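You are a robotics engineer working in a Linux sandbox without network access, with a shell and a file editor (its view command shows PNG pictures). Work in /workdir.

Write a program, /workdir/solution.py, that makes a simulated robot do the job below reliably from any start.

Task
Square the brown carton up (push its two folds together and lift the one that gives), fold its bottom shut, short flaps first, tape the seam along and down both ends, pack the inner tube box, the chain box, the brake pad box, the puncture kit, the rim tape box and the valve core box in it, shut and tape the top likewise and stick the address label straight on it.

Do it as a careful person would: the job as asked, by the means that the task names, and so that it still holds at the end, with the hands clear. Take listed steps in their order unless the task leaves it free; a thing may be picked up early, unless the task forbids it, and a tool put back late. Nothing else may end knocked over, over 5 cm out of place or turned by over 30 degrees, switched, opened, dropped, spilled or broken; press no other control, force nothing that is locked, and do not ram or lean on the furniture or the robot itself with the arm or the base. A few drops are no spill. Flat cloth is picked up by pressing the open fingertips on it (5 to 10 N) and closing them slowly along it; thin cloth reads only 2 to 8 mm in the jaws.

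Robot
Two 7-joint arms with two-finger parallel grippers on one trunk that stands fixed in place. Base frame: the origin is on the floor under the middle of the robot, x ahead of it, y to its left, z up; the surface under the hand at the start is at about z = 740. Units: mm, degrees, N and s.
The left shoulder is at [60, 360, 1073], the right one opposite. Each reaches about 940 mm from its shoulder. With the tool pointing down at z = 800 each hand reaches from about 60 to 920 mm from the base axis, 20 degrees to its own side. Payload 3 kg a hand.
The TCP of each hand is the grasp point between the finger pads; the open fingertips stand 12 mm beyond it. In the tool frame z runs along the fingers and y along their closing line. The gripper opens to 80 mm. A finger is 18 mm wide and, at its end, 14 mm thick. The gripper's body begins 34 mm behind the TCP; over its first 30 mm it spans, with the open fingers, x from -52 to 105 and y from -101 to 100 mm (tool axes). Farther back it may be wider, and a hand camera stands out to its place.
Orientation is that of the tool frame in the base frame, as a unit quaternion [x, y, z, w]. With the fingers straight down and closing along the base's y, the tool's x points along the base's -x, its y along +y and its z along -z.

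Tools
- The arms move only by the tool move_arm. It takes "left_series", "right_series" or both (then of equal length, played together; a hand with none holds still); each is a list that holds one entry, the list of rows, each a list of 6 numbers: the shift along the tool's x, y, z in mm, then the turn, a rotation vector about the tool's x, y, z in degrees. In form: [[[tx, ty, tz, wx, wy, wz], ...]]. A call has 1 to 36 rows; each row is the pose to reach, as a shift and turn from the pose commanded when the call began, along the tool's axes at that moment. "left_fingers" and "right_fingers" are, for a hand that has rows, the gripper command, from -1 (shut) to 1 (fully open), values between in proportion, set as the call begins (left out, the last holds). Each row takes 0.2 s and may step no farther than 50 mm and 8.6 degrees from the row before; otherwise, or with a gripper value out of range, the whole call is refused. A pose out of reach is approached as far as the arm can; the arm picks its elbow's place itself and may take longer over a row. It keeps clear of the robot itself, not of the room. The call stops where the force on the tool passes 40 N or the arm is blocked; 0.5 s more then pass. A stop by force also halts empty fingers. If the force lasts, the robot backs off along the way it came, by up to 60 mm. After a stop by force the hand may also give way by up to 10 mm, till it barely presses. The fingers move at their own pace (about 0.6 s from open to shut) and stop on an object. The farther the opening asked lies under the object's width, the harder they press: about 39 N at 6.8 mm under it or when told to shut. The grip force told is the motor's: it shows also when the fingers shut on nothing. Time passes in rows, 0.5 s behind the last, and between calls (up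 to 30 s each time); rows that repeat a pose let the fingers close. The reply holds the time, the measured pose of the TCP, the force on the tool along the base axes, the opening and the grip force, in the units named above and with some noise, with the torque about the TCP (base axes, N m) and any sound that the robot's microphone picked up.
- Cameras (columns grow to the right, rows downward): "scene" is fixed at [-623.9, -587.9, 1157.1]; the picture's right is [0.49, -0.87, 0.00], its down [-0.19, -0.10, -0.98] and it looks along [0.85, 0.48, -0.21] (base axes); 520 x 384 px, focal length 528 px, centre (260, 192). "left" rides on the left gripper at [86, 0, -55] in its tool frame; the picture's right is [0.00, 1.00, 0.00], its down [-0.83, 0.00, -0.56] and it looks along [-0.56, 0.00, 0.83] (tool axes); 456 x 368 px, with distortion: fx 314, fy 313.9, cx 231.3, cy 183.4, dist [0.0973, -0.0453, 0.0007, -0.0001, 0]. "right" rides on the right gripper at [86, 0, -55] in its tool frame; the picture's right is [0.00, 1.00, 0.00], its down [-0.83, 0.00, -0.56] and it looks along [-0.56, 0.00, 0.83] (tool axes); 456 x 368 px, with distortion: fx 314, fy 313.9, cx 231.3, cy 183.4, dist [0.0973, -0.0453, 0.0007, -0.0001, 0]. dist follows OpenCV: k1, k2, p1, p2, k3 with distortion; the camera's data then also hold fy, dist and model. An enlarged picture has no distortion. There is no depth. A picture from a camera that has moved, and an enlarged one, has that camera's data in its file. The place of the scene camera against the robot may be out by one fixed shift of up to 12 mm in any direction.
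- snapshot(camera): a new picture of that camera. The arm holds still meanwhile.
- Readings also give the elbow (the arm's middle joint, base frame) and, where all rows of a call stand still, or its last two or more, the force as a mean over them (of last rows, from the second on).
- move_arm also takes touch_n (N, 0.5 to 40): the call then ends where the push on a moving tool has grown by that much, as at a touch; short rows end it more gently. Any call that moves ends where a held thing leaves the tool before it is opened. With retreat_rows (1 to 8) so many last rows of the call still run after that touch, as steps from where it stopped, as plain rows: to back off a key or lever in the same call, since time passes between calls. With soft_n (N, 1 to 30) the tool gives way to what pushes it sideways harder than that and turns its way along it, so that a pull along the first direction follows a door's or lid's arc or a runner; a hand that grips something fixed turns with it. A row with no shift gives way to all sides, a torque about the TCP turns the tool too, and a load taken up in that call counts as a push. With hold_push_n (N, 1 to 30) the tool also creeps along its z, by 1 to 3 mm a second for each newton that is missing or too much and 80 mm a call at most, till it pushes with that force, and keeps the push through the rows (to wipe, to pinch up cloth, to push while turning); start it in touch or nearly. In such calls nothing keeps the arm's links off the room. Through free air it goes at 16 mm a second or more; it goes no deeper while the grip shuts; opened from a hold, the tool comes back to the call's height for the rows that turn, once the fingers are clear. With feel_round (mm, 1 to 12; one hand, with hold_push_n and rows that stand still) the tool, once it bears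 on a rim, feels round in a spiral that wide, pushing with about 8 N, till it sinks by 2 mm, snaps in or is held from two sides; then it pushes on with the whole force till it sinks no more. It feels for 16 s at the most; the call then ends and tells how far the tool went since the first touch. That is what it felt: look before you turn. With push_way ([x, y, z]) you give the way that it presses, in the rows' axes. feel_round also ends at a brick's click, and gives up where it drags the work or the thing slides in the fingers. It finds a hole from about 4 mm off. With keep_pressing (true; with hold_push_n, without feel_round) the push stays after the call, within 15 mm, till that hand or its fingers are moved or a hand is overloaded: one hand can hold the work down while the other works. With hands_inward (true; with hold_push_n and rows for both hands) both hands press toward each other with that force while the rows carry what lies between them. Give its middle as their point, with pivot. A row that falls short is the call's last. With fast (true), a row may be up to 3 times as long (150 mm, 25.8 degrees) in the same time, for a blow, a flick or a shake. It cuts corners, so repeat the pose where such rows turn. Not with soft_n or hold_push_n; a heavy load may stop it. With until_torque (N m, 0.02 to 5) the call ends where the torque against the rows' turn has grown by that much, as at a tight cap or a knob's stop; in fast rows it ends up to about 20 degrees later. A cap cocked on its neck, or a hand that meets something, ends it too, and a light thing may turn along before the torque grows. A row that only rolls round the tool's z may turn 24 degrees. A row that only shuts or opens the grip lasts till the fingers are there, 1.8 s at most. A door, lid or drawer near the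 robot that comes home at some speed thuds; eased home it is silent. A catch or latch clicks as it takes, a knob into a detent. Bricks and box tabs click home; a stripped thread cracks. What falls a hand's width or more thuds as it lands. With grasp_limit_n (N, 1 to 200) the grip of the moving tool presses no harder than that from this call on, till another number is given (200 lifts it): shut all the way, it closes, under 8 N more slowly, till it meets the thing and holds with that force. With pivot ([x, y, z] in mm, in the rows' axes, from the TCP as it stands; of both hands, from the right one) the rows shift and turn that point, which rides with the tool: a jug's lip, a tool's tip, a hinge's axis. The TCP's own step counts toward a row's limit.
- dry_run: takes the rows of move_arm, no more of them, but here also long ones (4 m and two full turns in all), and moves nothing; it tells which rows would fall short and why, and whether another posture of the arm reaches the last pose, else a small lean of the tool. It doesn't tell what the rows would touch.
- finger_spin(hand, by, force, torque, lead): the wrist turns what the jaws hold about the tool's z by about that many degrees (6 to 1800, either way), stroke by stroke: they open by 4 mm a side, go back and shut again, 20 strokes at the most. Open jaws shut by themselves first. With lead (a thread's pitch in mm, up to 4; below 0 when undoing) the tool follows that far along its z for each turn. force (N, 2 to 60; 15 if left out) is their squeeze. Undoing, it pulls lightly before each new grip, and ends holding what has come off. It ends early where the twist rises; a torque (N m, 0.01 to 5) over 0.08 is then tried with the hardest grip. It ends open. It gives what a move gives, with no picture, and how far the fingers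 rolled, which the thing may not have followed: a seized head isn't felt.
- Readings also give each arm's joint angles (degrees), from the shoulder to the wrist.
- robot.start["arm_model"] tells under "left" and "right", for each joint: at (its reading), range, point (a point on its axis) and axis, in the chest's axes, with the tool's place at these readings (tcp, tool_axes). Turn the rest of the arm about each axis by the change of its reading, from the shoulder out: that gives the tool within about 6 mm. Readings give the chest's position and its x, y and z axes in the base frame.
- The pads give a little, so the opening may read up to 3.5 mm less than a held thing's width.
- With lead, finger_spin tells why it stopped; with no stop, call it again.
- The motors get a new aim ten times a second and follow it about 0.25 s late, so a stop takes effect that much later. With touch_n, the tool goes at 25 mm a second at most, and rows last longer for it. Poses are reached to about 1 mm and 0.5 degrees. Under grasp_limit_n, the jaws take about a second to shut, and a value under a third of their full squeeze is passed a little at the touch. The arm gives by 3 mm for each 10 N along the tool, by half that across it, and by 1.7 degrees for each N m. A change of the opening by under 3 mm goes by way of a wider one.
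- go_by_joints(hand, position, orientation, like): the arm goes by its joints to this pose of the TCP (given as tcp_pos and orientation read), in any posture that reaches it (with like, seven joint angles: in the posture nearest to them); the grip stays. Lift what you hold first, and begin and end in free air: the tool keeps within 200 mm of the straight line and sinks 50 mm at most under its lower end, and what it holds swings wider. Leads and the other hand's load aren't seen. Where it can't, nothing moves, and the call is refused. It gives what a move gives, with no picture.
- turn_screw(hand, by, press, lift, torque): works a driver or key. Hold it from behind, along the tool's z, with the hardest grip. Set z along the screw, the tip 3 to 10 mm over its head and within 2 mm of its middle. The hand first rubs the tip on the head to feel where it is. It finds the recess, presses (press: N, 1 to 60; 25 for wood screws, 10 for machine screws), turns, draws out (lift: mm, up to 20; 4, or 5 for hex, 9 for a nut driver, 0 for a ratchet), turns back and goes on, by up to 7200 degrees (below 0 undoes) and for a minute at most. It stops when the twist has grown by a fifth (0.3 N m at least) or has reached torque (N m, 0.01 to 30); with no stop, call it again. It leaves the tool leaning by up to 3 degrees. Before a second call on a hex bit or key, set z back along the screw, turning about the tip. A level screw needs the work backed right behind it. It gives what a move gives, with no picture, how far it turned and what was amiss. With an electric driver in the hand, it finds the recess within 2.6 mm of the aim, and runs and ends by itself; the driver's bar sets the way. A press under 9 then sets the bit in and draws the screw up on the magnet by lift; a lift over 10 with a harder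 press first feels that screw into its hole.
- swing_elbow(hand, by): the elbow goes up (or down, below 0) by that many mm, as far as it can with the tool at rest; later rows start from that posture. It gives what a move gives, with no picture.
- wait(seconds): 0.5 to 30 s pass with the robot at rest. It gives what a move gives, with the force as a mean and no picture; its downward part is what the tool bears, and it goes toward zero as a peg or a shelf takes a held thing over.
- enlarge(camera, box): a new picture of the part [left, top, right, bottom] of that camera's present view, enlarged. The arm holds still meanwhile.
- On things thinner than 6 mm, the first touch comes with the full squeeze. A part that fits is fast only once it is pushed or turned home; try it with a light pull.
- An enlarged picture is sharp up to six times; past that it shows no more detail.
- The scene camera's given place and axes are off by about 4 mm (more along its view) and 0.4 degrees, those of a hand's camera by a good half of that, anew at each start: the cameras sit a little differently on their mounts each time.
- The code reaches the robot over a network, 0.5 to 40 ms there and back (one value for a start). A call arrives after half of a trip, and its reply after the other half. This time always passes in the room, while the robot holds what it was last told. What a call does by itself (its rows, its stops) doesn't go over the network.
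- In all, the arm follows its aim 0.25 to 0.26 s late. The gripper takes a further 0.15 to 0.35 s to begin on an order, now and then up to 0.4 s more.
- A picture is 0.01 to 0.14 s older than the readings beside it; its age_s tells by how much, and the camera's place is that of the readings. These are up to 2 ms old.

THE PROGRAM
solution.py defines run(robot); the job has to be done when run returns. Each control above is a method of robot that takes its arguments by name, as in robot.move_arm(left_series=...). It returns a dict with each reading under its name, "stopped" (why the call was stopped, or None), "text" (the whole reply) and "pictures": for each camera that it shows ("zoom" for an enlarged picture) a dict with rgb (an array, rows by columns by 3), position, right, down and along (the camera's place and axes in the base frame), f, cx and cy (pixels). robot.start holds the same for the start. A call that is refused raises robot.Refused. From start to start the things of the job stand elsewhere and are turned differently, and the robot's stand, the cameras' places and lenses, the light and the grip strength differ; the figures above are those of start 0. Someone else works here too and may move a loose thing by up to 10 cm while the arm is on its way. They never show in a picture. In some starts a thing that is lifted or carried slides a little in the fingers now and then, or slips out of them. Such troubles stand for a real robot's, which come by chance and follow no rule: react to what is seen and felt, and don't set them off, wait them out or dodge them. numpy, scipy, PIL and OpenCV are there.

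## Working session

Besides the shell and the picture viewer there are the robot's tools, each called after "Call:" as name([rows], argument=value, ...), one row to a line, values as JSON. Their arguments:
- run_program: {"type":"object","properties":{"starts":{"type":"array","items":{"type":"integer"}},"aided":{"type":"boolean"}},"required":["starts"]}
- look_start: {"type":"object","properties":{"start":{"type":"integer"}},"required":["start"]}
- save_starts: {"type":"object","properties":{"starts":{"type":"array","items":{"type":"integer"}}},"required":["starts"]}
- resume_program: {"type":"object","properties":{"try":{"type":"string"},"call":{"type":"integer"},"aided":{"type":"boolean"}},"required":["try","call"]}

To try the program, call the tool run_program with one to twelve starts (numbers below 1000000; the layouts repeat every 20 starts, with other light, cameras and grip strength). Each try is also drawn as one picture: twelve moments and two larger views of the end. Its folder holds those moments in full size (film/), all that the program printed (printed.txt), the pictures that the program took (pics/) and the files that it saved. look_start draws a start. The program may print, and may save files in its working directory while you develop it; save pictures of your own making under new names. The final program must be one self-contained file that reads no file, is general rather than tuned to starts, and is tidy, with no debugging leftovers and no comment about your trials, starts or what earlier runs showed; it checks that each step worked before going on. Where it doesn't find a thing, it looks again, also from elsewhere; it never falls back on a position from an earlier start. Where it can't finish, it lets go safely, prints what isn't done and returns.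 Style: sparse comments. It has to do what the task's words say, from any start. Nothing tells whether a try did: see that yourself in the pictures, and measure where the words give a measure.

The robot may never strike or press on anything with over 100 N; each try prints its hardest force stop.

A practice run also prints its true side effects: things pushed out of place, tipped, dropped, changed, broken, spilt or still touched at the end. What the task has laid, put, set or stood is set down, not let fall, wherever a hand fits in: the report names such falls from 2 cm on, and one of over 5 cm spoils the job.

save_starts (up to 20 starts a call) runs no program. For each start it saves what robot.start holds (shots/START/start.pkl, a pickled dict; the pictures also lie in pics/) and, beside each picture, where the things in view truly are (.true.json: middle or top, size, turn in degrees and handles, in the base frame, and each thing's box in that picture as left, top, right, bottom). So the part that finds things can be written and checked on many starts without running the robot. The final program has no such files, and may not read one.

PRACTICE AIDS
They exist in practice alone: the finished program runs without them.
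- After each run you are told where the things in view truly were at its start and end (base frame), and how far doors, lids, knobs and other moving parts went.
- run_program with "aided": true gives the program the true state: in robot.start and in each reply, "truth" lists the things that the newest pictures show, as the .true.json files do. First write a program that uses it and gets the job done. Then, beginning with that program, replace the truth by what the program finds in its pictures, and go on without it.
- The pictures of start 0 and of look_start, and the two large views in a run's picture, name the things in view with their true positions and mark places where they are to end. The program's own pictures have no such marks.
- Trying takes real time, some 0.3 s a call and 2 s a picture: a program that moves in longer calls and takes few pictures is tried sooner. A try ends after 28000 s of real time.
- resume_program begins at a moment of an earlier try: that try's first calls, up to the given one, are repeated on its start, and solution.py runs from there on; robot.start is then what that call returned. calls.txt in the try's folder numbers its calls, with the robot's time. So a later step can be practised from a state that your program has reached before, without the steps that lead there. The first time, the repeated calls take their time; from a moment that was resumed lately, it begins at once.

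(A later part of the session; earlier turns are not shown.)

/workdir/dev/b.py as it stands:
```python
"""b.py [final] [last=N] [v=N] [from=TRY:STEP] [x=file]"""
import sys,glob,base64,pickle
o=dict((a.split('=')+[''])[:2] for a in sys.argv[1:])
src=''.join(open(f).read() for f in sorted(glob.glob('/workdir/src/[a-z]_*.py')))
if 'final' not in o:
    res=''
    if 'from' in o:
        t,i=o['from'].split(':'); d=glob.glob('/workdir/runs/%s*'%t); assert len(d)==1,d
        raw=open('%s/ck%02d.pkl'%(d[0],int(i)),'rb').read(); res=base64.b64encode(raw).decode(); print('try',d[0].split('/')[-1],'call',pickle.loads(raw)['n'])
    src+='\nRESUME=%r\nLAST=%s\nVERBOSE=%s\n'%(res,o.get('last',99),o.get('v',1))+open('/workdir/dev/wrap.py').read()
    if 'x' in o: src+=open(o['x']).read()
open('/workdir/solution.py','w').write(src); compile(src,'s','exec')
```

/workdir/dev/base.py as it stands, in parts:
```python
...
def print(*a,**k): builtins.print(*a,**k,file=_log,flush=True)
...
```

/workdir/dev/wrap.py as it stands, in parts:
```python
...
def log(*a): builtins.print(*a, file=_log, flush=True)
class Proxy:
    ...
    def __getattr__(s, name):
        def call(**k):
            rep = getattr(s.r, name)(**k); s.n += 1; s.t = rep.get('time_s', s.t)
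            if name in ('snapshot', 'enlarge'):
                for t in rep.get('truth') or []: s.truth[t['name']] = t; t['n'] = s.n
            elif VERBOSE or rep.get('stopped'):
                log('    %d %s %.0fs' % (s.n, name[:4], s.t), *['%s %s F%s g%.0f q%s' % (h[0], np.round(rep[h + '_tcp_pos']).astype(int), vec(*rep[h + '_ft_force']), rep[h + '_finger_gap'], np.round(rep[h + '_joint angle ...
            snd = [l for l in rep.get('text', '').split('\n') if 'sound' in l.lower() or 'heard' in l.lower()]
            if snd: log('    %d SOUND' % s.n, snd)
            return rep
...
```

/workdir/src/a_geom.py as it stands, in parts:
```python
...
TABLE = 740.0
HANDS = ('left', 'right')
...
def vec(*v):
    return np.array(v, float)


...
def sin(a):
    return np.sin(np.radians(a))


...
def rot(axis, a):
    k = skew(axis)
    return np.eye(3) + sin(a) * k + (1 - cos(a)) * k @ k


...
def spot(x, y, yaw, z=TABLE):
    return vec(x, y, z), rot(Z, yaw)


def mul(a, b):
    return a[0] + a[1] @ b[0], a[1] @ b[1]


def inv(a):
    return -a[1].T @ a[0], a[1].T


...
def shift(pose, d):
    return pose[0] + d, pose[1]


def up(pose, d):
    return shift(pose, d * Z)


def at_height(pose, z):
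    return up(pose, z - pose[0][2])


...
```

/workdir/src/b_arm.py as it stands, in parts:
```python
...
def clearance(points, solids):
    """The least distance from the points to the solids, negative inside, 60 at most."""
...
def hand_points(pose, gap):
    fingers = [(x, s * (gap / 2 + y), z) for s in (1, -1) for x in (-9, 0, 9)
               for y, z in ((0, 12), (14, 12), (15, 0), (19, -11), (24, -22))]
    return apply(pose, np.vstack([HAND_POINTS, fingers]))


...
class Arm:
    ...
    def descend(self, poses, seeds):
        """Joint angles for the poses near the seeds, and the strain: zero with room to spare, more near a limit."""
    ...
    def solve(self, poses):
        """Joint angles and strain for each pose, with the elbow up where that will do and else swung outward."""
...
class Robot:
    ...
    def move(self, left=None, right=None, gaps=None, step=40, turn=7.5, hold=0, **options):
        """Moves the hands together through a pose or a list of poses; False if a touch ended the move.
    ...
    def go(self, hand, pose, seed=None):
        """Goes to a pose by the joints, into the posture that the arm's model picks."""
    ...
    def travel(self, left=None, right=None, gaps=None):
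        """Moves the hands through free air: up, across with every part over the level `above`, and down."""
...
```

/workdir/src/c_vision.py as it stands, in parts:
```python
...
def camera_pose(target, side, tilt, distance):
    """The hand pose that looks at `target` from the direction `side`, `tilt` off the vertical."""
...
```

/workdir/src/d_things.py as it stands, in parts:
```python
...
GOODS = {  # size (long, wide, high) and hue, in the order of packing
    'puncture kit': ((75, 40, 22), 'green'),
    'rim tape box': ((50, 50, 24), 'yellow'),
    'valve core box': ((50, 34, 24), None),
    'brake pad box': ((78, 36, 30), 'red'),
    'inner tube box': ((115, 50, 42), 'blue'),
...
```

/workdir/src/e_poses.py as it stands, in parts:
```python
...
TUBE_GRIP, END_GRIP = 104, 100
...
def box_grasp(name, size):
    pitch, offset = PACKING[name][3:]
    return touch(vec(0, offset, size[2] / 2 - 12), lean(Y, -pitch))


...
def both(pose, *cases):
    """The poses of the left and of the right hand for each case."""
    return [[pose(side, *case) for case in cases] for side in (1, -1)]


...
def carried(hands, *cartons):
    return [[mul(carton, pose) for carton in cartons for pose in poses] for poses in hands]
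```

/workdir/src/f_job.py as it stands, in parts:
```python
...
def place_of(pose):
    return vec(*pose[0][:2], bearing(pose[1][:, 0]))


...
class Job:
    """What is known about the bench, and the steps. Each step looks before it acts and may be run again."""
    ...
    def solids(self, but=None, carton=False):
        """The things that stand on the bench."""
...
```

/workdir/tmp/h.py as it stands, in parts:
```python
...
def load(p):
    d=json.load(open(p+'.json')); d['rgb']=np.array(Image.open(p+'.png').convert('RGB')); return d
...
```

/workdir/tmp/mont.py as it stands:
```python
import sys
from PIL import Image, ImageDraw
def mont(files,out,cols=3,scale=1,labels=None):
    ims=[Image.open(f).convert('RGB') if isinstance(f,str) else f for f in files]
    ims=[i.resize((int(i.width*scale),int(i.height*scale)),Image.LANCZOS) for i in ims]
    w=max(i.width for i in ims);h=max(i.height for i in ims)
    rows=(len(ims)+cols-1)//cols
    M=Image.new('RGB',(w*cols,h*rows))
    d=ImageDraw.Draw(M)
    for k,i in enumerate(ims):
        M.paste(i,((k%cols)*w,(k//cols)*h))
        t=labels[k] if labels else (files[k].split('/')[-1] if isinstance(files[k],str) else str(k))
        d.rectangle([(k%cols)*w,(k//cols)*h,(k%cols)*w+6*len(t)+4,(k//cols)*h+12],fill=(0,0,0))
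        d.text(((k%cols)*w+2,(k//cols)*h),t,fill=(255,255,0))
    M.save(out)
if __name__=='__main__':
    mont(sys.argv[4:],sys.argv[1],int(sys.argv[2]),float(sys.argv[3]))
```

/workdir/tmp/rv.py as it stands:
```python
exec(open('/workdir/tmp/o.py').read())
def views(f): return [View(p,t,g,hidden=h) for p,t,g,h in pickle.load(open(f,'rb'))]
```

```bash
cd /workdir; cat > dev/l.sh <<'E'
#!/bin/bash
# l.sh RUN FROM TO : log between steps, short
sed -n "/^== $2 /,/^== ${3:-99} /p" /workdir/runs/$1/log.txt | grep -v "^  choose" | sed 's/  */ /g; s/\[ /[/g; s/np.float64//g' | cut -c1-${4:-190}
E
chmod +x dev/l.sh; for s in 2 8 1 5; do echo "-- $s"; grep -A4 FAILED runs/055_start$s/log.txt | head -3| cut -c1-330; done; dev/l.sh 055_start1 1 | grep -v "^ *[lr][ei]"
```

```text
-- 2
FAILED Failed('the left hand fell short of a pose') [('pack', 1285), ('move', 308)]
    left [314.4 412.1 789.9] aim [314.4 412.1 789.9] [ 100.   -6. -120.  173.  -24.   14.   87.]
    right [ 382.8 -160.2 1104.9] aim [ 382.8 -160.3 1105. ] [ 27. -32.   4. 145.   4.  66. -62.]
-- 8
FAILED Failed('stopped in row 21 (right hand): the held thing left the tool; the commanded pose is now the measured one') [('tape', 1222), ('put_gun', 1161), ('move', 308)]
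    left [ 527.   231.6 1135. ] aim [ 527.   231.6 1135. ] [-20. -16.  32. 124.  11.  70. -84.]
    right [ 559.7 -171.3  958.1] aim [ 559.3 -171.2  958.3] [ 130.  -30. -102.  123.  -43.   62.   52.]
-- 1
FAILED Failed('the left hand fell short of a pose') [('stand_up', 1093), ('clamp', 998), ('travel', 343), ('move', 308)]
    left [498.1  -3.8 944.9] aim [498.1  -3.8 944.9] [-17.  28.  54. 148.  -1. -33. -60.]
    right [ 582.1 -280.2  939.8] aim [ 582.1 -280.2  939.8] [  14.   13.  -20.  129.   68.   65. -169.]
-- 5
FAILED Failed('it found no way there; nothing moved') [('splay', 1254), ('start_at', 1028), ('travel', 340), ('go', 318)]
    left [387.   61.9 981.7] aim [387.   61.9 981.7] [  5. -17.  40. 150.   8.  36.   4.]
    right [461.9 -53.2 973.6] aim [461.9 -53.2 973.6] [ -20.    7.   56.  128.    1.   56. -114.]
== 1 square the carton (call 30, 33s)
 31 move 38s l [524 81 1037] F[-0.4 -0.3 0. ] g80 q r [522 -248 1035] F[-0.6 -1. -0.6] g80 q 
 33 find_flat [498.5 -10.8 16.1] err [-2.5 -0.8] 0.1 0.3s
 34 move 42s l [507 107 883] F[0.7 0.5 -0.2] g40 q r [568 -239 886] F[-0.4 0.2 0.6] g80 q 
 35 move 43s l [510 103 815] F[0.4 0.1 -0.6] g40 q r [570 -236 823] F[-0.3 0. 0.7] g80 q 
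 36 move 45s l [504 122 762] F[-0.5 -0.3 -0.6] g40 q r [574 -256 770] F[0.8 0. -0.3] g80 q 
 37 move 46s l [503 123 753] F[0.9 -0.2 0.3] g40 q r [575 -256 765] F[-1.3 0.2 7.8] g80 q 
 38 move 48s l [506 113 753] F[-1.7 12.9 3.4] g40 q r [573 -249 763] F[5.2 -10. 3.6] g80 q 
 39 move 56s l [539 1 878] F[-0.5 1.7 -1. ] g40 q r [604 -219 920] F[0.2 -2.6 -0.5] g80 q 
 40 move 58s l [547 -26 890] F[-0.5 1.6 -0.6] g40 q r [592 -180 933] F[0.7 -2. 3.2] g80 q 
 41 move 63s l [535 18 774] F[-0.2 0.6 -1. ] g40 q r [589 -168 918] F[0.4 -0.1 0.4] g80 q 
 42 move 65s l [531 27 766] F[-1. -0.5 0.6] g40 q r [597 -196 922] F[0.2 0.9 -0.1] g80 q 
 43 move 66s l [529 27 864] F[0.2 -0.5 -0.5] g40 q r [614 -252 964] F[0.2 0.2 -1. ] g80 q 
 44 move 69s l [533 50 1114] F[0.1 -0.1 0.8] g80 q r [528 -282 1115] F[-1.6 -0.6 0.8] g80 q 
 46 find_tube [530.8 -110.9 16.2 -18.3] err [-1.2 -4.9] 0.2 C[532.0, -106.0, 742.0] y-74.0 t0 bbf=0 btf=0 bw=109.8 ltf=0 lw=70.2 rbf=-0 rw=70.2 0.2s
== 2 stand it bottom up (call 46, 69s)
 plan [572. -96. 96.] cost 0.6 1.7s
 47 move 74s l [498 -3 970] F[-0.1 0. 0.2] g72 q r [580 -282 969] F[0. 0.2 -0.2] g72 q 
 48 move 75s l [498 -4 945] F[0.3 0.4 -0.4] g72 q r [582 -280 940] F[-0.1 0.9 0.5] g72 q 
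FAILED Failed('the left hand fell short of a pose') [('stand_up', 1093), ('clamp', 998), ('travel', 343), ('move', 308)]
03, 0.02]
chest position: [0.0, 0.0, 1073.0]
chest axes: [[1.0, 0.0001, 0.0], [-0.0001, 1.0, -0.0002], [0.0, 0.0002, 1.0]]
end C[532.0, -106.0, 742.0] y-74.0 t0 bbf=0 btf=0 bw=109.8 lbf=0 ltf=0 lw=70.2 rbf=-0 rtf=-0 rw=70.2
```

```bash
cd /workdir; sed -n '46,49p' runs/055_start1/calls.txt | cut -c1-300; dev/l.sh 055_start1 0 1 | grep -v "^ [0-9]* move"; dev/l.sh 055_start8 5 | grep -v "^ *[lr][ei]" | cut -c1-150; python3 - <<'E'
import pickle
ck=pickle.load(open('/workdir/runs/055_start1/ck00.pkl','rb')); print(ck['start']['arm_model']['left']['range'],ck['start']['arm_model']['right']['range'])
E
```

```text
46 69.0 s snapshot
47 74.2 s move_arm
48 75.2 s move_arm
49 75.2 s snapshot
== 0 find the things (call 0, 0s)
 10 find_flat [501.8 -13.1 16. ] err [0.8 -3.1] 0.0 0.9s
 10 find_gun [688.6 -369.3 2.1] err [0.9 0.6] 0.1 0.8s
 10 find_label [469.1 -505. -8.8] err [-0.9 -1. ] 0.2 0.5s
 10 find_box puncture kit [512.8 273.8 113. ] err [1.8 -3.2] 0.0 0.5s
 10 find_box rim tape box [671.5 105.7 -5.3] err [2.5 -2.3] 0.7 0.5s
 10 find_box brake pad box [529. 171.7 -4.8] err [1. -3.3] 0.2 0.5s
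 10 find_box inner tube box [401.9 179.7 3.9] err [-0.1 -4.3] -1.1 0.6s
 10 find_box valve core box None 0.4s
 20 find_box valve core box None 0.6s
 30 find_box valve core box [392.3 280.8 67.3] err [-369.7 98.8] 4.3 0.8s
 30 find_box chain box [364.5 290.8 157.4] err [-0.5 -4.2] 0.4 0.7s
== 1 square the carton (call 30, 33s)
== 5 fold the long bottom flaps (call 60, 122s)
 61 move 125s l [496 177 1038] F[-0.6 0.8 0.1] g60 q r [558 -38 1033] F[0. 1. 0.6] g60 q 
 62 move 126s l [497 176 975] F[0.4 -0.9 0.3] g60 q r [558 -40 971] F[-0.9 -0.5 -0.3] g60 q 
 63 move 129s l [518 104 940] F[-2.8 5.6 5.5] g60 q r [540 33 938] F[3.9 -5. 6.7] g60 q 
 64 move 130s l [518 104 937] F[0.6 4.8 5.5] g60 q r [539 34 935] F[2.8 -3.5 7.8] g60 q 
 65 move 132s l [504 146 983] F[-0.3 0.9 0.5] g60 q r [550 -11 980] F[-0.2 0.8 0.6] g60 q 
 66 move 134s l [525 239 1147] F[-1.1 -0.8 0.1] g80 q r [526 -95 1145] F[0.2 0.4 -0.2] g80 q 
 68 find_carton [526.9 69.5 15.4 -4. 90. 88.7 44.7 45.8] err [-2.6 0.2] -4.6 | C[504.0, 143.0, 866.0] y-164.0 t90 bbf=44.9 bw=87.9 fbf=43.4 lbf=90.1 l
== 6 tape the bottom (call 68, 134s)
 69 move 139s r [559 -172 1040] F[0.4 -1.3 0.4] g80 q 
 70 move 140s r [556 -171 1003] F[-0.3 -0.4 0. ] g80 q 
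 71 find_gun [742.3 -202.2 -0.1] err [0.4 0. ] -0.1 0.2s
 72 move 142s r [560 -169 822] F[0.2 0. -0.7] g50 q 
 73 move 143s r [559 -170 770] F[-0.5 -0.1 0.5] g50 q 
 74 move 145s r [559 -169 772] F[-0.9 1. 6.2] g22 q 
 75 move 147s r [559 -171 832] F[0.5 -0.8 -4. ] g22 q 
 76 move 148s r [555 -171 1071] F[0. -1.1 -4.7] g22 q 
 77 move 151s l [470 53 1029] F[-0.5 -0.3 -0.1] g80 q 
 78 move 152s l [470 52 1010] F[0.5 0.6 0.4] g80 q 
 79 move 153s l [470 52 970] F[-0.7 -0.8 1.3] g80 q 
 80 move 154s l [470 52 962] F[1. 0.4 4.2] g64 q 
 81 move 155s l [470 52 953] F[-0.1 0.5 4.5] g53 q 
 82 move 156s l [470 51 944] F[0.1 -0.1 6.9] g43 q 
 83 move 158s l [470 50 932] F[-0.8 1.2 8.3] g39 q 
 84 move 159s l [470 50 931] F[-2.8 0.3 14.4] g39 q 
 85 move 163s r [720 17 1165] F[-0.1 -0.5 -4.3] g22 q 
 86 move 166s r [689 112 1048] F[-0.3 -0.5 -3.3] g22 q 
 87 move 167s r [686 111 1049] F[0.7 0.5 -4.8] g22 q 
 88 move 168s r [684 110 1049] F[0.1 -0.6 -5. ] g22 q 
 89 move 168s r [682 110 1049] F[-0.1 0. -3.2] g22 q 
 90 move 169s r [679 109 1049] F[2. 0.9 -3.5] g22 q 
 91 move 170s r [678 109 1048] F[2.5 -0.2 -4.2] g22 q 
 92 move 171s r [676 108 1049] F[4.5 1.7 -3.7] g22 q 
 93 move 173s r [676 108 1099] F[2.7 1.6 -4. ] g22 q 
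 93 SOUND ['heard: rip']
 94 move 176s r [667 107 1114] F[0.7 0.6 -2.8] g22 q 
 95 move 177s r [656 102 1115] F[-0.3 -0.1 -1.3] g22 q 
 95 SOUND ['heard: rip']
 96 move 178s r [644 100 1115] F[0.5 0.4 6. ] g22 q 
 96 SOUND ['heard: rip']
 97 move 179s r [632 96 1115] F[1. -0.2 5.9] g22 q 
 98 move 183s l [532 136 973] F[0.1 0.9 0.7] g39 q 
 99 move 185s l [529 135 933] F[-1. -1.4 14.6] g50 q 
 100 move 187s r [597 88 1115] F[0.7 -0.7 4.6] g22 q 
 100 SOUND ['heard: rip']
 101 move 189s r [527 67 1117] F[1.4 0.2 6.8] g22 q 
 101 SOUND ['heard: rip']
 102 move 193s r [442 44 1111] F[1. 0.4 1.8] g22 q 
 102 SOUND ['heard: rip, rip']
 103 move 196s r [353 20 1088] F[0.3 -0.6 0.4] g22 q 
 103 SOUND ['heard: rip']
 104 move 198s r [297 4 1057] F[1.5 0.5 3. ] g22 q 
 104 SOUND ['heard: rip']
 105 move 203s r [268 -4 1018] F[0. -0.1 -4.1] g22 q 
 106 move 204s r [269 -4 1018] F[-0.7 0. -3.7] g22 q 
 107 move 205s r [269 -3 1019] F[-0.3 0. -4.6] g22 q 
 108 move 206s r [270 -3 1018] F[-0.4 0.2 -4.4] g22 q 
 109 move 206s r [272 -2 1018] F[0.7 -1.1 -3.9] g22 q 
 110 move 208s r [274 -2 1019] F[-0.1 0.1 -3.7] g22 q 
 111 move 208s r [275 -2 1018] F[1.1 0.5 -4.5] g22 q 
 112 move 210s r [277 -2 1018] F[-2.1 -1.9 -4.2] g22 q 
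 113 move 210s r [277 -1 1018] F[-3.5 -1.6 -4.2] g22 q 
 114 move 211s r [278 -2 1024] F[-3.8 -1. -4.1] g22 q 
 115 move 212s r [277 -2 1019] F[-2.7 -0.4 -2.8] g22 q 
 115 SOUND ['heard: rip']
 116 move 213s r [277 -1 1012] F[-4.7 -0.9 -2.9] g22 q 
 117 move 215s r [278 -1 1004] F[-4.3 -1.1 -3.1] g22 q 
 117 SOUND ['heard: rip']
 118 move 216s r [278 0 996] F[-4.5 -1.7 -2.1] g22 q 
 119 move 217s r [292 3 1010] F[-3.2 -0.6 -3.7] g22 q 
 120 move 219s r [308 8 1021] F[-5.3 -0.7 -3.6] g22 q 
 121 move 220s r [318 11 1029] F[-4.5 -1.3 -3.6] g22 q 
 121 SOUND ['heard: snap']
 122 move 221s r [328 14 1034] F[-5.7 -2.2 -2.4] g22 q 
 123 move 223s r [340 16 1039] F[-7.1 -2. -1.5] g22 q 
 124 move 224s r [350 19 1046] F[-9.6 -3.6 2.9] g22 q 
 125 move 225s r [358 22 1049] F[-11.7 -5.3 7.6] g22 q 
 126 move 226s r [367 24 1053] F[-9.8 -3. 7.4] g22 q 
 127 move 228s r [342 16 1050] F[0.6 0.2 -4.2] g22 q 
 128 move 231s r [340 17 1184] F[0.1 0. -3.5] g22 q 
 129 move 232s l [532 138 1007] F[-0.1 -0.9 1.2] g50 q 
 130 move 234s l [526 232 1135] F[-0.5 0. 0.4] g50 q 
 131 move 238s l [527 232 1135] F[0.5 0.7 -1.3] g50 q[-20, -16, 32, 124, 11, 70, -84] r [560 -171 958] F[2.7 -0.4 -0.6] g0 q[130, -30, -102, 123, -43,
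 131 SOUND ['heard: thud']
FAILED Failed('stopped in row 21 (right hand): the held thing left the tool; the commanded pose is now the measured one') [('tape', 1222), ('put_gun',
oint angles: [130.1, -30.4, -102.4, 123.4, -43.2, 62.3, 52.4]
chest position: [1.0, -0.4, 1072.9]
chest axes: [[1.0, 0.0001, -0.0009], [-0.0001, 1.0, 0.0003], [0.0009, -0.0003, 1.0]]
heard: thud
stopped in row 21 (right hand): the held thing left the tool; the commanded pose is now the measured one
end C[506.0, 142.0, 866.0] y-163.0 t90 bbf=90.1 btf=1.1 bw=89.3 fbf=90.3 lbf=90 lw=90.7 rbf=90 rtf=-0 rw=90.7
[[-164.0, 164.0], [-99.0, 99.0], [-164.0, 164.0], [6.0, 174.0], [-164.0, 164.0], [-33.0, 179.0], [-209.0, 119.0]] [[-164.0, 164.0], [-99.0, 99.0], [-164.0, 164.0], [6.0, 174.0], [-164.0, 164.0], [-33.0, 179.0], [-209.0, 119.0]]
```

```bash
cd /workdir; dev/l.sh 055_start2 7 | grep -v "^ *[lr][ei]" | sed 's/ q / /g; s/ move / /' | cut -c1-170 | grep -v "^ 1[3-6][0-9] "; dev/l.sh 055_start5 7 | grep -v "^ *[lr][ei]" | sed 's/ q / /g; s/ move / /' | cut -c1-170
```

```text
== 7 turn it upright (call 135, 238s)
 plan [452. 144. 78.] cost 0.1 0.8s
 plan [380. 0. 90.] cost 5.4 2.4s
== 8 open the top flaps (call 161, 290s)
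 170 315s l [380 163 825] F[-0.7 -0.1 3. ] g26 r [382 -158 825] F[-1.2 0.3 3.7] g26 
 171 317s l [380 147 891] F[0.9 -0.4 1.1] g26 r [381 -142 890] F[-0.3 0.7 0.1] g26 
 172 319s l [381 168 1106] F[-0.2 -0.1 0.7] g79 r [382 -161 1105] F[-0.2 -0.6 -0.1] g80 
 174 find_carton [379.1 3.8 89.9 -0.5 -65.6 -68.4 -56.1 -57.1] err [-2.8 -0.9] 0.5 | C[455.0, 1.0, 792.0] y-91.0 t90 btf=-60.5 bw=91.5 ftf=-61.4 ltf=-64.7 lw=88.5 rtf=-66
== 9 pack the puncture kit (call 174, 319s)
 175 325s l [629 140 966] F[-1. -0.7 0.2] g79 
 176 326s l [629 141 961] F[-0.2 0. 0.4] g79 
 177 find_box puncture kit [636.8 166. 77.7] err [-1.2 -1. ] 0.7 0.1s
 178 327s l [630 142 964] F[0. 0.4 -0.6] g55 
 179 329s l [631 142 808] F[-0.7 -0.5 0.6] g55 
 180 330s l [630 142 761] F[-0.4 0.4 0.3] g55 
 181 332s l [630 142 761] F[0.3 -0.3 0.7] g40 
 182 336s l [387 -43 975] F[-0.9 -0.2 0.1] g40 
 183 336s l [387 -43 955] F[-1. -0.3 -0.1] g40 
 184 338s l [388 -44 815] F[-1.1 0. -0.6] g40 
 185 341s l [389 -44 788] F[1.1 -0.3 -0.3] g40 q[47, 26, 4, 132, 52, 20, 0] r [383 -160 1105] F[-0.3 0. 0.3] g80 q[27, -32, 4, 145, 4, 66, -62] stopped in row 11 (left ha
 186 342s l [389 -43 788] F[0.4 -0.6 -0.3] g48 
 187 344s l [387 -42 954] F[0.5 0.5 1.8] g48 
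== 10 pack the rim tape box (call 187, 344s)
 188 347s l [681 348 960] F[0. 0. -0.2] g80 
 189 find_box rim tape box [668.8 353.6 166.5] err [-2.2 0.6] -0.5 0.1s
 190 349s l [686 350 959] F[0.2 0.5 -0.1] g66 
 191 350s l [686 350 809] F[-0.8 -1.1 0.3] g66 
 192 351s l [686 350 763] F[-1.1 -0.7 -0.1] g66 
 193 353s l [686 350 764] F[-0.1 -0.7 0.4] g48 
 194 357s l [356 -47 974] F[-0.6 0.3 0. ] g48 
 195 358s l [358 -47 952] F[-0.1 0. -0.5] g48 
 196 359s l [358 -47 808] F[-0.4 0.9 -0.1] g48 
 197 361s l [358 -47 790] F[0.7 0.1 1.3] g48 q[48, 25, 3, 133, 59, 30, -6] r [383 -160 1105] F[0.3 -0.5 0.9] g80 q[27, -32, 4, 145, 4, 66, -62] stopped in row 8 (left han
 198 363s l [358 -47 791] F[0.3 -1. 0.2] g58 
 199 365s l [358 -44 955] F[0.1 0. -0.7] g58 
== 11 pack the valve core box (call 199, 365s)
 200 368s l [516 392 959] F[0.1 0.3 -0.3] g80 
 201 find_box valve core box [509.5 379.3 52.6] err [-2.5 -1.7] -0.4 0.1s
 202 371s l [518 392 960] F[0.5 -0.5 0.3] g50 
 203 373s l [519 391 807] F[1. 0.2 -0.2] g50 
 204 374s l [519 393 764] F[-0.8 0.6 0. ] g50 
 205 376s l [519 393 764] F[-1. 0.3 -0.5] g33 
 206 379s l [354 46 978] F[0.2 0.4 -0.3] g33 
 207 380s l [355 47 956] F[-0.1 -0.1 0. ] g33 
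 208 381s l [356 47 804] F[-0.1 0.5 -0.2] g33 
 209 383s l [356 47 788] F[0.1 -0.1 0.2] g33 q[46, 24, 1, 131, -2, 51, 51] r [382 -160 1105] F[-1.1 0.4 -0.3] g80 q[27, -32, 4, 145, 4, 66, -62] stopped in row 8 (left ha
 210 385s l [355 48 789] F[1.3 -0.8 1.4] g41 
 211 387s l [352 47 955] F[0.3 -0.1 -0.3] g41 
== 12 pack the brake pad box (call 211, 387s)
 212 391s l [616 47 964] F[-0.9 -0.8 0.3] g80 
 213 392s l [617 48 960] F[-0.4 0.2 -0.8] g80 
 214 find_box brake pad box [601.4 31.7 48.6] err [1.4 0.7] -0.4 0.1s
 215 394s l [620 49 964] F[0.1 0.3 -1. ] g52 
 216 395s l [620 51 817] F[-0.7 -0.8 1.1] g52 
 217 396s l [620 50 769] F[0.3 0.5 -0.4] g52 
 218 398s l [619 50 769] F[-0.5 -0.3 -0.9] g36 
 219 403s l [386 46 974] F[-0.1 -0.8 -0.5] g36 
 220 404s l [387 48 954] F[0.2 -0.2 -1.2] g36 
 221 405s l [386 48 814] F[0.4 -0.5 -0.4] g36 
 222 408s l [388 47 790] F[0.3 0. 0. ] g36 q[47, 24, -1, 132, -9, 43, 54] r [383 -160 1105] F[0.1 -0.3 -0.1] g80 q[27, -32, 4, 145, 4, 66, -62] stopped in row 11 (left ha
 223 410s l [388 47 790] F[1.8 -0.3 1.4] g45 
 224 412s l [387 46 955] F[0.3 -0.2 -0.6] g45 
== 13 pack the inner tube box (call 224, 412s)
 225 414s l [419 411 959] F[0.3 -0.1 0.6] g80 
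 226 find_box inner tube box [418.8 414. 117.4] err [-1.2 2. ] 0.4 0.1s
 227 416s l [419 411 959] F[0.1 -0.1 -0.4] g66 
 228 418s l [421 412 828] F[-0.1 0.4 0.2] g66 
 229 419s l [420 412 782] F[-1. -0.6 -0.1] g66 
 230 421s l [420 412 782] F[0.8 0.1 -0.5] g50 
 231 424s l [384 2 958] F[-0.6 -0.2 -1.4] g50 
 232 425s l [384 2 955] F[0.2 0.1 -1.6] g50 
 233 426s l [384 2 813] F[0.1 0.3 -1. ] g50 
 234 427s l [383 3 809] F[-0.5 0.5 -0.5] g50 q[54, 20, -6, 136, 16, 30, 34] r [383 -160 1105] F[0.2 -0.6 -1. ] g80 q[27, -32, 4, 145, 4, 66, -62] stopped in row 4 (left h
 235 429s l [382 2 809] F[-0.5 0.9 0. ] g58 
 236 431s l [382 3 956] F[1.3 -0.1 -0.4] g58 
== 14 pack the chain box (call 236, 431s)
 237 434s l [313 415 964] F[0.4 -0.6 -0.1] g80 
 238 435s l [313 416 958] F[-0.3 -0.4 -0.2] g80 
 239 find_box chain box [312.3 413.1 83.6] err [-1.7 -1.9] -0.4 0.1s
 240 436s l [315 414 966] F[0.2 -0.2 0.4] g71 
 241 438s l [314 412 814] F[0.2 -0.5 0.5] g71 
 242 439s l [314 412 790] F[-0.1 -0.8 0.1] g71 
FAILED Failed('the left hand fell short of a pose') [('pack', 1285), ('move', 308)]
015, -0.01]
chest position: [0.1, -0.3, 1072.9]
chest axes: [[1.0, 0.0, 0.0001], [0.0, 1.0, 0.0001], [-0.0001, -0.0001, 1.0]]
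end C[455.0, 1.0, 792.0] y-91.0 t90 btf=-60.5 ftf=-61.3 ltf=-64.6 lw=88.5 rtf=-66.1 rw=88.5
== 7 turn it upright (call 133, 244s)
 plan [476. 48. 78.] cost 0.1 0.9s
 134 248s l [592 130 1034] F[-0.2 -0.2 -0.3] g80 r [348 -23 1035] F[-0.1 -0.3 0.4] g80 
 135 250s l [591 129 910] F[-0.5 0.3 -0.2] g80 r [348 -23 909] F[-0.5 -0.2 1.2] g80 
 136 251s l [577 122 909] F[3.3 4.7 -0.6] g80 r [365 -13 909] F[-4.2 -4.4 -0.2] g80 
 137 252s l [576 122 910] F[9.1 8.1 1.2] g80 r [366 -12 908] F[-10.1 -7.8 1.6] g80 
 138 255s l [502 171 915] F[2.1 12.6 -0.3] g80 r [451 -74 915] F[-2.5 -12.1 -1.8] g80 
 139 255s l [502 170 916] F[1.9 11.8 -0.3] g80 r [451 -74 914] F[-2.3 -11.3 0.1] g80 
 140 257s l [503 171 909] F[2.3 13.9 2. ] g80 r [451 -74 909] F[-3.2 -12.4 2.2] g80 
 141 258s l [506 191 909] F[-0.8 -0.4 0.2] g80 r [446 -94 908] F[0.4 -0.7 -0.1] g80 
 142 260s l [477 213 1144] F[-0.4 0.5 -1.4] g80 r [475 -116 1146] F[-1. 0.3 0.6] g80 
 144 find_carton [476.4 47.7 78.9 2.9 79.3 90.2 85.2 85.3] err [2.0 -2.6] 2.9 | C[404.0, 64.0, 866.0] y-101.0 t90 bbf=90 bw=91.2 fbf=90.3 lbf=90 lw=88.8 rbf=90 rw=88.8 0.
 plan [428. 0. 90.] cost 0.7 2.5s
 145 266s l [505 192 1068] F[-0.4 0.2 0.1] g80 r [448 -94 1066] F[0.1 -0.5 -0.8] g80 
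 146 268s l [503 190 849] F[0.7 -0.2 1.6] g80 r [447 -94 848] F[-0.4 -0.6 0.2] g80 
 147 269s l [500 175 849] F[-0.2 7.9 -0.3] g80 r [452 -78 848] F[0.2 -7.4 -0.2] g80 
 148 271s l [501 175 849] F[0.7 10.6 -0.8] g80 r [452 -78 848] F[-0.1 -10.4 0.1] g80 
 149 272s l [500 175 849] F[1.2 11.8 -1. ] g80 r [452 -78 848] F[-1.5 -11. 1. ] g80 
 150 280s l [451 142 930] F[1.6 14.9 1.1] g80 r [435 -109 928] F[-2.3 -14.1 -2.4] g80 
 151 283s l [429 129 937] F[2.5 13.5 -0.2] g80 r [428 -127 935] F[-2.9 -14. -1.6] g80 
 152 285s l [428 129 831] F[1.6 15. -0.6] g80 r [426 -127 830] F[-0.9 -14.3 -1.1] g80 
 153 286s l [428 129 826] F[1.1 16.3 4.3] g80 r [427 -127 825] F[-3.9 -14.3 8. ] g80 
 154 288s l [427 153 825] F[0. 0.2 0.5] g80 r [427 -151 823] F[0.4 0.4 1.2] g80 
 155 293s l [426 163 1082] F[0.5 -0.1 0. ] g80 r [429 -163 1084] F[0.3 0.2 -0.9] g80 
 156 294s l [427 164 1106] F[-0.8 0.2 -0.2] g80 r [429 -164 1107] F[-0.4 0.7 0.1] g80 
 158 find_carton [420.3 1.2 89.5 -0.4 -6.2 -7.9 1.2 0.1] err [0.5 2.9] 0.1 | C[500.0, 1.0, 792.0] y-91.0 t90 btf=1.3 ftf=0.8 ltf=1.2 lw=88.9 rtf=-0 rw=88.9 0.6s
== 8 open the top flaps (call 158, 294s)
 159 300s l [387 62 982] F[-0.2 0.4 0.5] g26 r [462 -53 974] F[0.5 0.4 0.4] g26 
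FAILED Failed('it found no way there; nothing moved') [('splay', 1254), ('start_at', 1028), ('travel', 340), ('go', 318)]
6]
chest position: [0.2, -0.0, 1073.0]
chest axes: [[1.0, 0.0001, -0.0001], [-0.0001, 1.0, 0.0001], [0.0001, -0.0001, 1.0]]
end C[500.0, 1.0, 792.0] y-91.0 t90 btf=1.3 bw=91.1 fbf=90.2 ftf=0.8 lbf=89.9 ltf=1.2 lw=88.9 rbf=89.9 rtf=-0 rw=88.9
```

```bash
cd /workdir; cat > tmp/ck.py <<'E'
exec(open('/workdir/tmp/rv.py').read())
class Dummy: pass
def loadck(run,i):
    ck=pickle.load(open(f'/workdir/runs/{run}/ck{i:02d}.pkl','rb'))
    st=dict(ck['start'])
    for h in HANDS:
        st[h+'_tcp_pos']=ck['bot']['aim'][h][0]; st[h+'_orientation']=Rotation.from_matrix(ck['bot']['aim'][h][1]).as_quat(); st[h+'_ft_force']=[0,0,0]
    d=Dummy(); d.start=st; job=Job(d); job.__dict__.update(ck['job']); job.bot.__dict__.update(ck['bot']); return job
E
python3 - <<'E'
exec(open('/workdir/tmp/ck.py').read())
j=loadck('055_start2',14); arm=j.bot.arm['left']; name='chain box'; p,size=j.goods[name],GOODS[name][0]
for turn in (90,270):
  for roll in (0,-8,8,-15,15):
    pose=mul((vec(*p[:2], TABLE + size[2] / 2), rot(Z, p[2] + turn) @ rot(Y, roll)), box_grasp(name, size))
    q,s=arm.solve([pose]); print(turn,roll,q[0].round(),s, clearance(np.vstack([hand_points(up(pose, dz), size[1] + 14) for dz in (0, 30, 60, 90)]),j.solids(name,True)))
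j=loadck('055_start1',2); tube = mul(j.tube, (TUBE_GRIP * sin(j.shear) * Y, np.eye(3)))
print(place_of(tube))
for roll in (-25,-35,-45):
  for hand,poses in zip(HANDS,carried(both(on_tube,(-18,roll)),tube)):
    q,s=j.bot.arm[hand].solve(poses); print(roll,hand,q[0].round(),s,clearance(hand_points(poses[0],80),j.solids()))
E
```

```text
90 0 [-100.  -37.  114.  167.   97.   38.    5.] [5.9] 60.0
90 -8 [-99. -42. 113. 165.  84.  44.  16.] [3.1] 60.0
90 8 [-101.  -35.  114.  169.  111.   36.   -9.] [10.] 60.0
90 -15 [-100.  -45.  112.  162.   74.   49.   24.] [3.] 60.0
90 15 [-102.  -34.  114.  170.  124.   38.  -22.] [15.4] 60.0
270 0 [ -92.  -43.  116.  167.  101.   34. -169.] [6.8] 60.0
270 -8 [ -86.  -50.  116.  170.  118.   41. -177.] [15.1] 60.0
270 8 [ -95.  -42.  116.  166.   84.   36. -158.] [3.8] 60.0
270 -15 [ -80.  -56.  117.  173.  132.   48. -180.] [29.1] 60.0
270 15 [ -96.  -44.  115.  163.   73.   41. -150.] [3.] 60.0
[ 539.8 -142.2   16.2]
-25 left [ -68.  -56.  112.  136.  147.   51. -145.] [3.] 53.472953319583254
-25 right [ -16.   25.   12.  127.   66.   54. -176.] [0.] 11.055290905931543
-35 left [ -63.  -64.  112.  137.  158.   49. -151.] [8.6] 53.313794510313734
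-35 right [ -17.   25.   12.  129.   75.   54. -191.] [0.] 4.069397583176851
-45 left [ -59.  -71.  112.  137.  163.   47. -157.] [271.9] 54.458689484485774
-45 right [  97.  -79. -113.  137.  -27.   19. -136.] [3.] -4.942997704535401
```

```bash
cd /workdir; cat > dev/x1.py <<'E'

def dry(bot, **ways):
    call = {h + '_series': [[np.r_[p, Rotation.from_matrix(R).as_rotvec(degrees=True)].tolist() for p, R in [mul(inv(bot.aim[h]), pose) for pose in w]]] for h, w in ways.items()}
    r = bot.robot.dry_run(**call); log('DRY', {k: v for k, v in r.items() if k != 'pictures'})
def experiment(job, px):
    bot = job.bot; arm = bot.arm['left']; size = GOODS['chain box'][0]
    def J(h='left'): return bot.reply[h + '_joint angles']
    pose = mul((vec(313, 414, TABLE + size[2] / 2), rot(Z, 84 + 90) @ rot(Y, -8)), box_grasp('chain box', size))
    bot.travel(left=at_height(pose, 960), gaps=80)
    dry(bot, left=[up(pose, 45), pose]); log(arm.descend([pose], [J()]), arm.solve([pose]))
    try: bot.move(left=pose)
    except Failed as e: log(e, bot.reply['text'][-300:])
    bot.move(left=at_height(pose, 960))
    bot.go('left', bot.aim['left'], list(arm.solve([pose])[0][0]))
    dry(bot, left=[up(pose, 45), pose])
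    try: bot.move(left=pose)
    except Failed as e: log(e, bot.reply['text'][-300:])
    bot.move(left=at_height(pose, 960))
    tube = spot(540, -142, 16); L, R = [p[0] for p in carried(both(on_tube, (-18, -25)), tube)]
    bot.travel(up(L, 120), up(R, 120))
    dry(bot, left=[up(L, 60), L], right=[up(R, 60), R]); log(arm.descend([L], [J()]), arm.solve([L]))
    try: bot.move(L, R)
    except Failed as e: log(e, bot.reply['text'][-300:])
    bot.move(up(L, 120), up(R, 120))
    bot.go('left', bot.aim['left'], list(arm.solve([L])[0][0]))
    dry(bot, left=[up(L, 60), L], right=[up(R, 60), R])
    try: bot.move(L, R)
    except Failed as e: log(e, bot.reply['text'][-300:])
    bot.travel(*(camera_pose(vec(500, 0, 800), side * Y, 36, 430) for side in (1, -1)))
    dry(bot, left=[shift(bot.aim['left'], -250 * Y)], right=[bot.aim['right']])
E
python3 dev/b.py v=2 x=dev/x1.py
```

```text
(no output)
```

Call:
run_program(starts=[2], aided=true)

```text
start 2: the program ran to its end; ended at 3 s after 5 calls; force stops 0; side effects: none; picture: runs/056_start2/film.png
truly, at the start (base frame, mm): brown carton middle [423.0, 100.0, 742.0], turned -90.0 degrees; inner tube box middle [420.0, 412.0, 761.0], turned 117.0 degrees; brown carton inside top [378.0, 100.0, 818.0], turned -90.0 degrees; chain box middle [314.0, 415.0, 754.0], turned 84.0 degrees; brake pad box middle [600.0, 31.0, 755.0], turned -131.0 degrees; puncture kit middle [638.0, 167.0, 751.0], turned -103.0 degrees; rim tape box middle [671.0, 353.0, 752.0], turned 77.0 degrees; valve core box middle [512.0, 381.0, 752.0], turned -127.0 degrees; address label middle [423.0, -410.0, 815.0], turned -90.0 degrees; brown carton back top flap middle [512.0, -50.0, 751.0], turned to 0.0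 degrees (shut 90.0, open 0.0); brown carton back wall middle [423.0, -50.0, 751.0], turned to 178.0 degrees (shut 90.0, open 0.0); brown carton back bottom flap middle [334.0, -50.0, 751.0], turned to 0.0 degrees (shut 90.0, open 0.0); brown carton front top flap middle [512.0, 100.0, 742.0], turned to 0.0 degrees (shut 90.0, open 0.0); red tape gun middle [452.0, -254.0, 769.0], turned 0.0 degrees; brown carton left top flap middle [508.0, 135.0, 748.0], turned to 0.0 degrees (shut 90.0, open 0.0); brown carton left wall middle [423.0, 135.0, 748.0], turned to 2.0 degrees (shut 90.0, open 0.0)
truly, at the end (base frame, mm): brown carton middle [423.0, 100.0, 742.0], turned -90.0 degrees; inner tube box middle [420.0, 412.0, 761.0], turned 117.0 degrees; chain box middle [314.0, 415.0, 754.0], turned 84.0 degrees; brake pad box middle [600.0, 31.0, 755.0], turned -131.0 degrees; puncture kit middle [638.0, 167.0, 751.0], turned -103.0 degrees; rim tape box middle [671.0, 353.0, 752.0], turned 77.0 degrees; valve core box middle [512.0, 381.0, 752.0], turned -127.0 degrees; address label middle [423.0, -410.0, 815.0], turned -90.0 degrees; brown carton back top flap middle [512.0, -50.0, 751.0], turned to 0.0 degrees (shut 90.0, open 0.0); brown carton back wall middle [423.0, -50.0, 751.0], turned to 178.0 degrees (shut 90.0, open 0.0); brown carton front top flap middle [512.0, 100.0, 742.0], turned to 0.0 degrees (shut 90.0, open 0.0); red tape gun middle [452.0, -254.0, 769.0], turned 0.0 degrees; brown carton left top flap middle [508.0, 135.0, 748.0], turned to 0.0 degrees (shut 90.0, open 0.0); brown carton left wall middle [423.0, 135.0, 748.0], turned to 2.0 degrees (shut 90.0, open 0.0); sprocket spacer middle [553.0, 505.0, 755.0], turned -90.0 degrees; brown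 carton front bottom flap middle [334.0, 100.0, 742.0], turned to 0.0 degrees (shut 90.0, open 0.0)
truly, parts that move: brown carton back top flap turns from 90 (shut) to 0 (open) degrees: 0 at the start, 0 to 0 on the way, 0 at the end; brown carton back wall turns from 90 (shut) to 0 (open) degrees: 178 at the start, 178 to 178 on the way, 178 at the end; brown carton back bottom flap turns from 90 (shut) to 0 (open) degrees: 0 at the start, 0 to 0 on the way, 0 at the end; brown carton front top flap turns from 90 (shut) to 0 (open) degrees: 0 at the start, 0 to 0 on the way, 0 at the end; brown carton left top flap turns from 90 (shut) to 0 (open) degrees: 0 at the start, 0 to 0 on the way, 0 at the end; brown carton left wall turns from 90 (shut) to 0 (open) degrees: 2 at the start, 2 to 2 on the way, 2 at the end; brown carton front bottom flap turns from 90 (shut) to 0 (open) degrees: 0 at the start, 0 to 0 on the way, 0 at the end
```

```bash
cd /workdir; cat runs/056_start2/log.txt | sed 's/  */ /g; s/F\[[^]]*\]//g' | cut -c1-700
```

```text
 1 move 3s l [316 415 960]  g80 q[-24, -40, 14, 170, 11, 58, 63] r [ 483 -48 1009]  g80 q[32, 0, 5, 128, 0, 52, 36] 
FAILED KeyError('left_tcp_pos') [('experiment', 1460), ('dry', 1454), ('call', 1364)]
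 left [315.7 414.6 959.6] aim [315. 414.6 960. ] [-24. -40. 14. 170. 11. 58. 63.]
 right [ 482.8 -47.5 1008.9] aim [ 482.8 -47.4 1008.9] [ 32. 0. 5. 128. -0. 52. 36.]
0, 1.0, 0.0, 0.0]
right_ft_force: [0.0, -0.5, -0.3]
right_torque: [0.03, 0.04, 0.01]
right_finger_gap: 80.0
right_grasp_force: 0.1
right_joint angles: [31.8, 0.5, 4.7, 127.7, -0.1, 51.8, 36.5]
right_elbow: [130.2, -310.8, 1385.9]
left joints allow a turn about the tool's z of: [330.0, -100.0]
chest position: [0.2, -0.3, 1072.9]
chest axes: [[1.0, 0.0, 0.0], [0.0, 1.0, 0.0001], [0.0, -0.0001, 1.0]]
end C[423.0, 100.0, 742.0] y-90.0 t0 btf=0 bw=178 fbf=0 ftf=0 ltf=0 lw=2
```

```bash
cd /workdir; sed -i "s/elif VERBOSE or rep.get('stopped'):/elif name != 'dry_run' and (VERBOSE or rep.get('stopped')):/" dev/wrap.py; python3 dev/b.py v=2 x=dev/x1.py
```

```text
(no output)
```

Call:
resume_program(try="056_start2", call=0)

```text
refused: call: 1 to 5 in that try
```

```bash
cd /workdir; cat runs/057_start2*/log.txt | sed 's/  */ /g; s/F\[[^]]*\]//g' | cut -c1-700
```

```text
cat: 'runs/057_start2*/log.txt': No such file or directory
```

Call:
resume_program(try="056_start2", call=1)

```text
start 2: the program ran to its end; ended at 27 s after 18 calls; force stops 0; side effects: none; picture: runs/057_start2/film.png
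truly, at the start (base frame, mm): brown carton middle [423.0, 100.0, 742.0], turned -90.0 degrees; inner tube box middle [420.0, 412.0, 761.0], turned 117.0 degrees; brown carton inside top [378.0, 100.0, 818.0], turned -90.0 degrees; chain box middle [314.0, 415.0, 754.0], turned 84.0 degrees; brake pad box middle [600.0, 31.0, 755.0], turned -131.0 degrees; puncture kit middle [638.0, 167.0, 751.0], turned -103.0 degrees; rim tape box middle [671.0, 353.0, 752.0], turned 77.0 degrees; valve core box middle [512.0, 381.0, 752.0], turned -127.0 degrees; address label middle [423.0, -410.0, 815.0], turned -90.0 degrees; brown carton back top flap middle [512.0, -50.0, 751.0], turned to 0.0 degrees (shut 90.0, open 0.0); brown carton back wall middle [423.0, -50.0, 751.0], turned to 178.0 degrees (shut 90.0, open 0.0); brown carton back bottom flap middle [334.0, -50.0, 751.0], turned to 0.0 degrees (shut 90.0, open 0.0); brown carton front top flap middle [512.0, 100.0, 742.0], turned to 0.0 degrees (shut 90.0, open 0.0); red tape gun middle [452.0, -254.0, 769.0], turned 0.0 degrees; brown carton left top flap middle [508.0, 135.0, 748.0], turned to 0.0 degrees (shut 90.0, open 0.0); brown carton left wall middle [423.0, 135.0, 748.0], turned to 2.0 degrees (shut 90.0, open 0.0)
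truly, at the end (base frame, mm): brown carton middle [423.0, 100.0, 742.0], turned -90.0 degrees; inner tube box middle [420.0, 412.0, 761.0], turned 117.0 degrees; brown carton inside top [378.0, 100.0, 818.0], turned -90.0 degrees; chain box middle [314.0, 415.0, 754.0], turned 84.0 degrees; brake pad box middle [600.0, 31.0, 755.0], turned -131.0 degrees; puncture kit middle [638.0, 167.0, 751.0], turned -103.0 degrees; rim tape box middle [671.0, 353.0, 752.0], turned 77.0 degrees; valve core box middle [512.0, 381.0, 752.0], turned -127.0 degrees; address label middle [423.0, -410.0, 815.0], turned -90.0 degrees; red tape gun middle [452.0, -254.0, 769.0], turned 0.0 degrees; brown carton left top flap middle [508.0, 135.0, 748.0], turned to 0.0 degrees (shut 90.0, open 0.0); brown carton left wall middle [423.0, 135.0, 748.0], turned to 2.0 degrees (shut 90.0, open 0.0); brown carton right top flap middle [508.0, -85.0, 744.0], turned to -0.0 degrees (shut 90.0, open 0.0); brown carton front top flap middle [512.0, 100.0, 742.0], turned to 0.0 degrees (shut 90.0, open 0.0); brown carton back top flap middle [512.0, -50.0, 751.0], turned to 0.0 degrees (shut 90.0, open 0.0); brown carton right wall middle [423.0, -85.0, 744.0], turned to 2.0 degrees (shut 90.0, open 0.0)
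truly, parts that move: brown carton back top flap turns from 90 (shut) to 0 (open) degrees: 0 at the start, 0 to 0 on the way, 0 at the end; brown carton back wall turns from 90 (shut) to 0 (open) degrees: 178 at the start, 178 to 178 on the way, 178 at the end; brown carton back bottom flap turns from 90 (shut) to 0 (open) degrees: 0 at the start, 0 to 0 on the way, 0 at the end; brown carton front top flap turns from 90 (shut) to 0 (open) degrees: 0 at the start, 0 to 0 on the way, 0 at the end; brown carton left top flap turns from 90 (shut) to 0 (open) degrees: 0 at the start, 0 to 0 on the way, 0 at the end; brown carton left wall turns from 90 (shut) to 0 (open) degrees: 2 at the start, 2 to 2 on the way, 2 at the end; brown carton left bottom flap turns from 90 (shut) to 0 (open) degrees: 0 at the start, 0 to 0 on the way, 0 at the end; brown carton right top flap turns from 90 (shut) to 0 (open) degrees: -0 at the start, -0 to -0 on the way, -0 at the end
```

```bash
cd /workdir; cat runs/057*/log.txt | sed 's/  */ /g; s/F\[[^]]*\]//g' | cut -c1-700
```

```text
 1 move 4s l [315 415 961]  g80 q[-24, -40, 14, 170, 11, 59, 63] r [ 483 -47 1009]  g80 q[32, 0, 5, 128, 0, 52, 36] 
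DRY {'stopped': None, 'text': 'every row is in reach', 'every row is in reach': ''}
(array([[-14.7, 9.2, 3.5, 172. , 6.8, 7.6, 66.2]]), array([21.6])) (array([[-99.4, -41.7, 112.5, 164.2, 83.4, 43.7, 16.9]]), array([3.]))
 3 move 7s l [312 416 768]  g80 q[-93, -54, 110, 164, 89, 56, 15] r [ 482 -47 1009]  g80 q[32, 0, 5, 128, 0, 52, 36] 
 4 move 9s l [313 416 958]  g80 q[-68, -67, 60, 167, 51, 82, 30] r [ 483 -47 1009]  g80 q[32, 0, 5, 128, 0, 52, 36] 
 5 go_b 10s l [315 415 960]  g80 q[-63, -61, 56, 167, 46, 76, 34] r [ 483 -48 1009]  g80 q[32, 0, 5, 128, 0, 52, 36] 
DRY {'stopped': None, 'text': 'every row is in reach', 'every row is in reach': ''}
 7 move 11s l [315 416 767]  g80 q[-103, -37, 115, 164, 81, 38, 18] r [ 483 -47 1009]  g80 q[32, 0, 5, 128, 0, 52, 36] 
 8 move 13s l [314 413 962]  g80 q[-60, -60, 54, 168, 44, 75, 36] r [ 483 -48 1009]  g80 q[32, 0, 5, 128, 0, 52, 36] 
 9 move 18s l [492 16 964]  g80 q[-54, -39, 93, 141, 125, 40, -131] r [ 576 -273 967]  g80 q[14, 8, -19, 131, 65, 62, -160] 
 10 move 19s l [499 -1 965]  g80 q[-56, -42, 95, 139, 128, 43, -138] r [ 579 -283 965]  g80 q[13, 10, -19, 130, 65, 66, -166] 
DRY {'stopped': None, 'text': 'every row is in reach', 'every row is in reach': ''}
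(array([[ -68.8, -54.6, 112.9, 136.1, 147.2, 50.5, -146.4]]), array([0.])) (array([[ -68.3, -55.5, 112.5, 136.2, 147.3, 51. , -145.5]]), array([3.]))
 12 move 20s l [498 -1 844]  g80 q[-70, -54, 113, 136, 147, 51, -147] r [ 580 -283 843]  g80 q[10, 26, -16, 126, 75, 63, -180] 
 13 move 22s l [499 1 966]  g80 q[-56, -42, 95, 139, 128, 43, -138] r [ 579 -283 965]  g80 q[12, 10, -18, 129, 65, 66, -166] 
 14 go_b 23s l [500 -1 966]  g80 q[-56, -43, 95, 139, 129, 44, -138] r [ 580 -283 964]  g80 q[12, 10, -18, 129, 65, 66, -166] 
DRY {'stopped': None, 'text': 'every row is in reach', 'every row is in reach': ''}
 16 move 24s l [499 -1 843]  g80 q[-69, -55, 113, 136, 148, 50, -146] r [ 579 -282 847]  g80 q[12, 25, -18, 127, 75, 64, -180] 
 17 move 27s l [ 501 165 1096]  g80 q[-59, -46, 68, 126, 44, 79, -100] r [ 501 -166 1094]  g80 q[26, -13, -2, 129, 1, 63, -67] 
DRY {'stopped': None, 'text': 'left hand would fall short: row 1 (row 1: the arm would meet the other arm; short by 31.0 mm and 0.0 degrees; no clear posture reaches the last pose from here; it does with the tool turned by [-11.0, -11.0, 0.0] degrees about the base axes)', 'left hand would fall short': 'row 1 (row 1: the arm would meet the other arm; short by 31.0 mm and 0.0 degrees; no clear posture reaches the last pose from here; it does with the tool turned by [-11.0, -11.0, 0.0] degrees about the base axes)'}
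```

```bash
cd /workdir; ls runs/055_start8/film runs/055_start2/v*.png | tr '\n' ' '; python3 tmp/mont.py tmp/m.png 3 1 runs/055_start8/end_scene.png runs/055_start8/end_left.png runs/055_start8/end_right.png runs/055_start2/end_scene.png runs/055_start2/end_right.png runs/055_start5/end_scene.png
```

```text
runs/055_start2/v010_flat.png runs/055_start2/v013_flat.png runs/055_start2/v026_tube.png runs/055_start2/v038_carton.png runs/055_start2/v045_carton.png runs/055_start2/v056_carton.png runs/055_start2/v064_carton.png runs/055_start2/v067_gun.png runs/055_start2/v135_carton.png runs/055_start2/v147_carton.png runs/055_start2/v161_carton.png runs/055_start2/v174_carton.png runs/055_start2/v177_box.png runs/055_start2/v189_box.png runs/055_start2/v201_box.png runs/055_start2/v214_box.png runs/055_start2/v226_box.png runs/055_start2/v239_box.png  runs/055_start8/film: 00_0s.png 01_22s.png 02_42s.png 03_57s.png 04_76s.png 05_96s.png 06_115s.png 07_139s.png 08_166s.png 09_185s.png 10_219s.png 11_239s.png 
```

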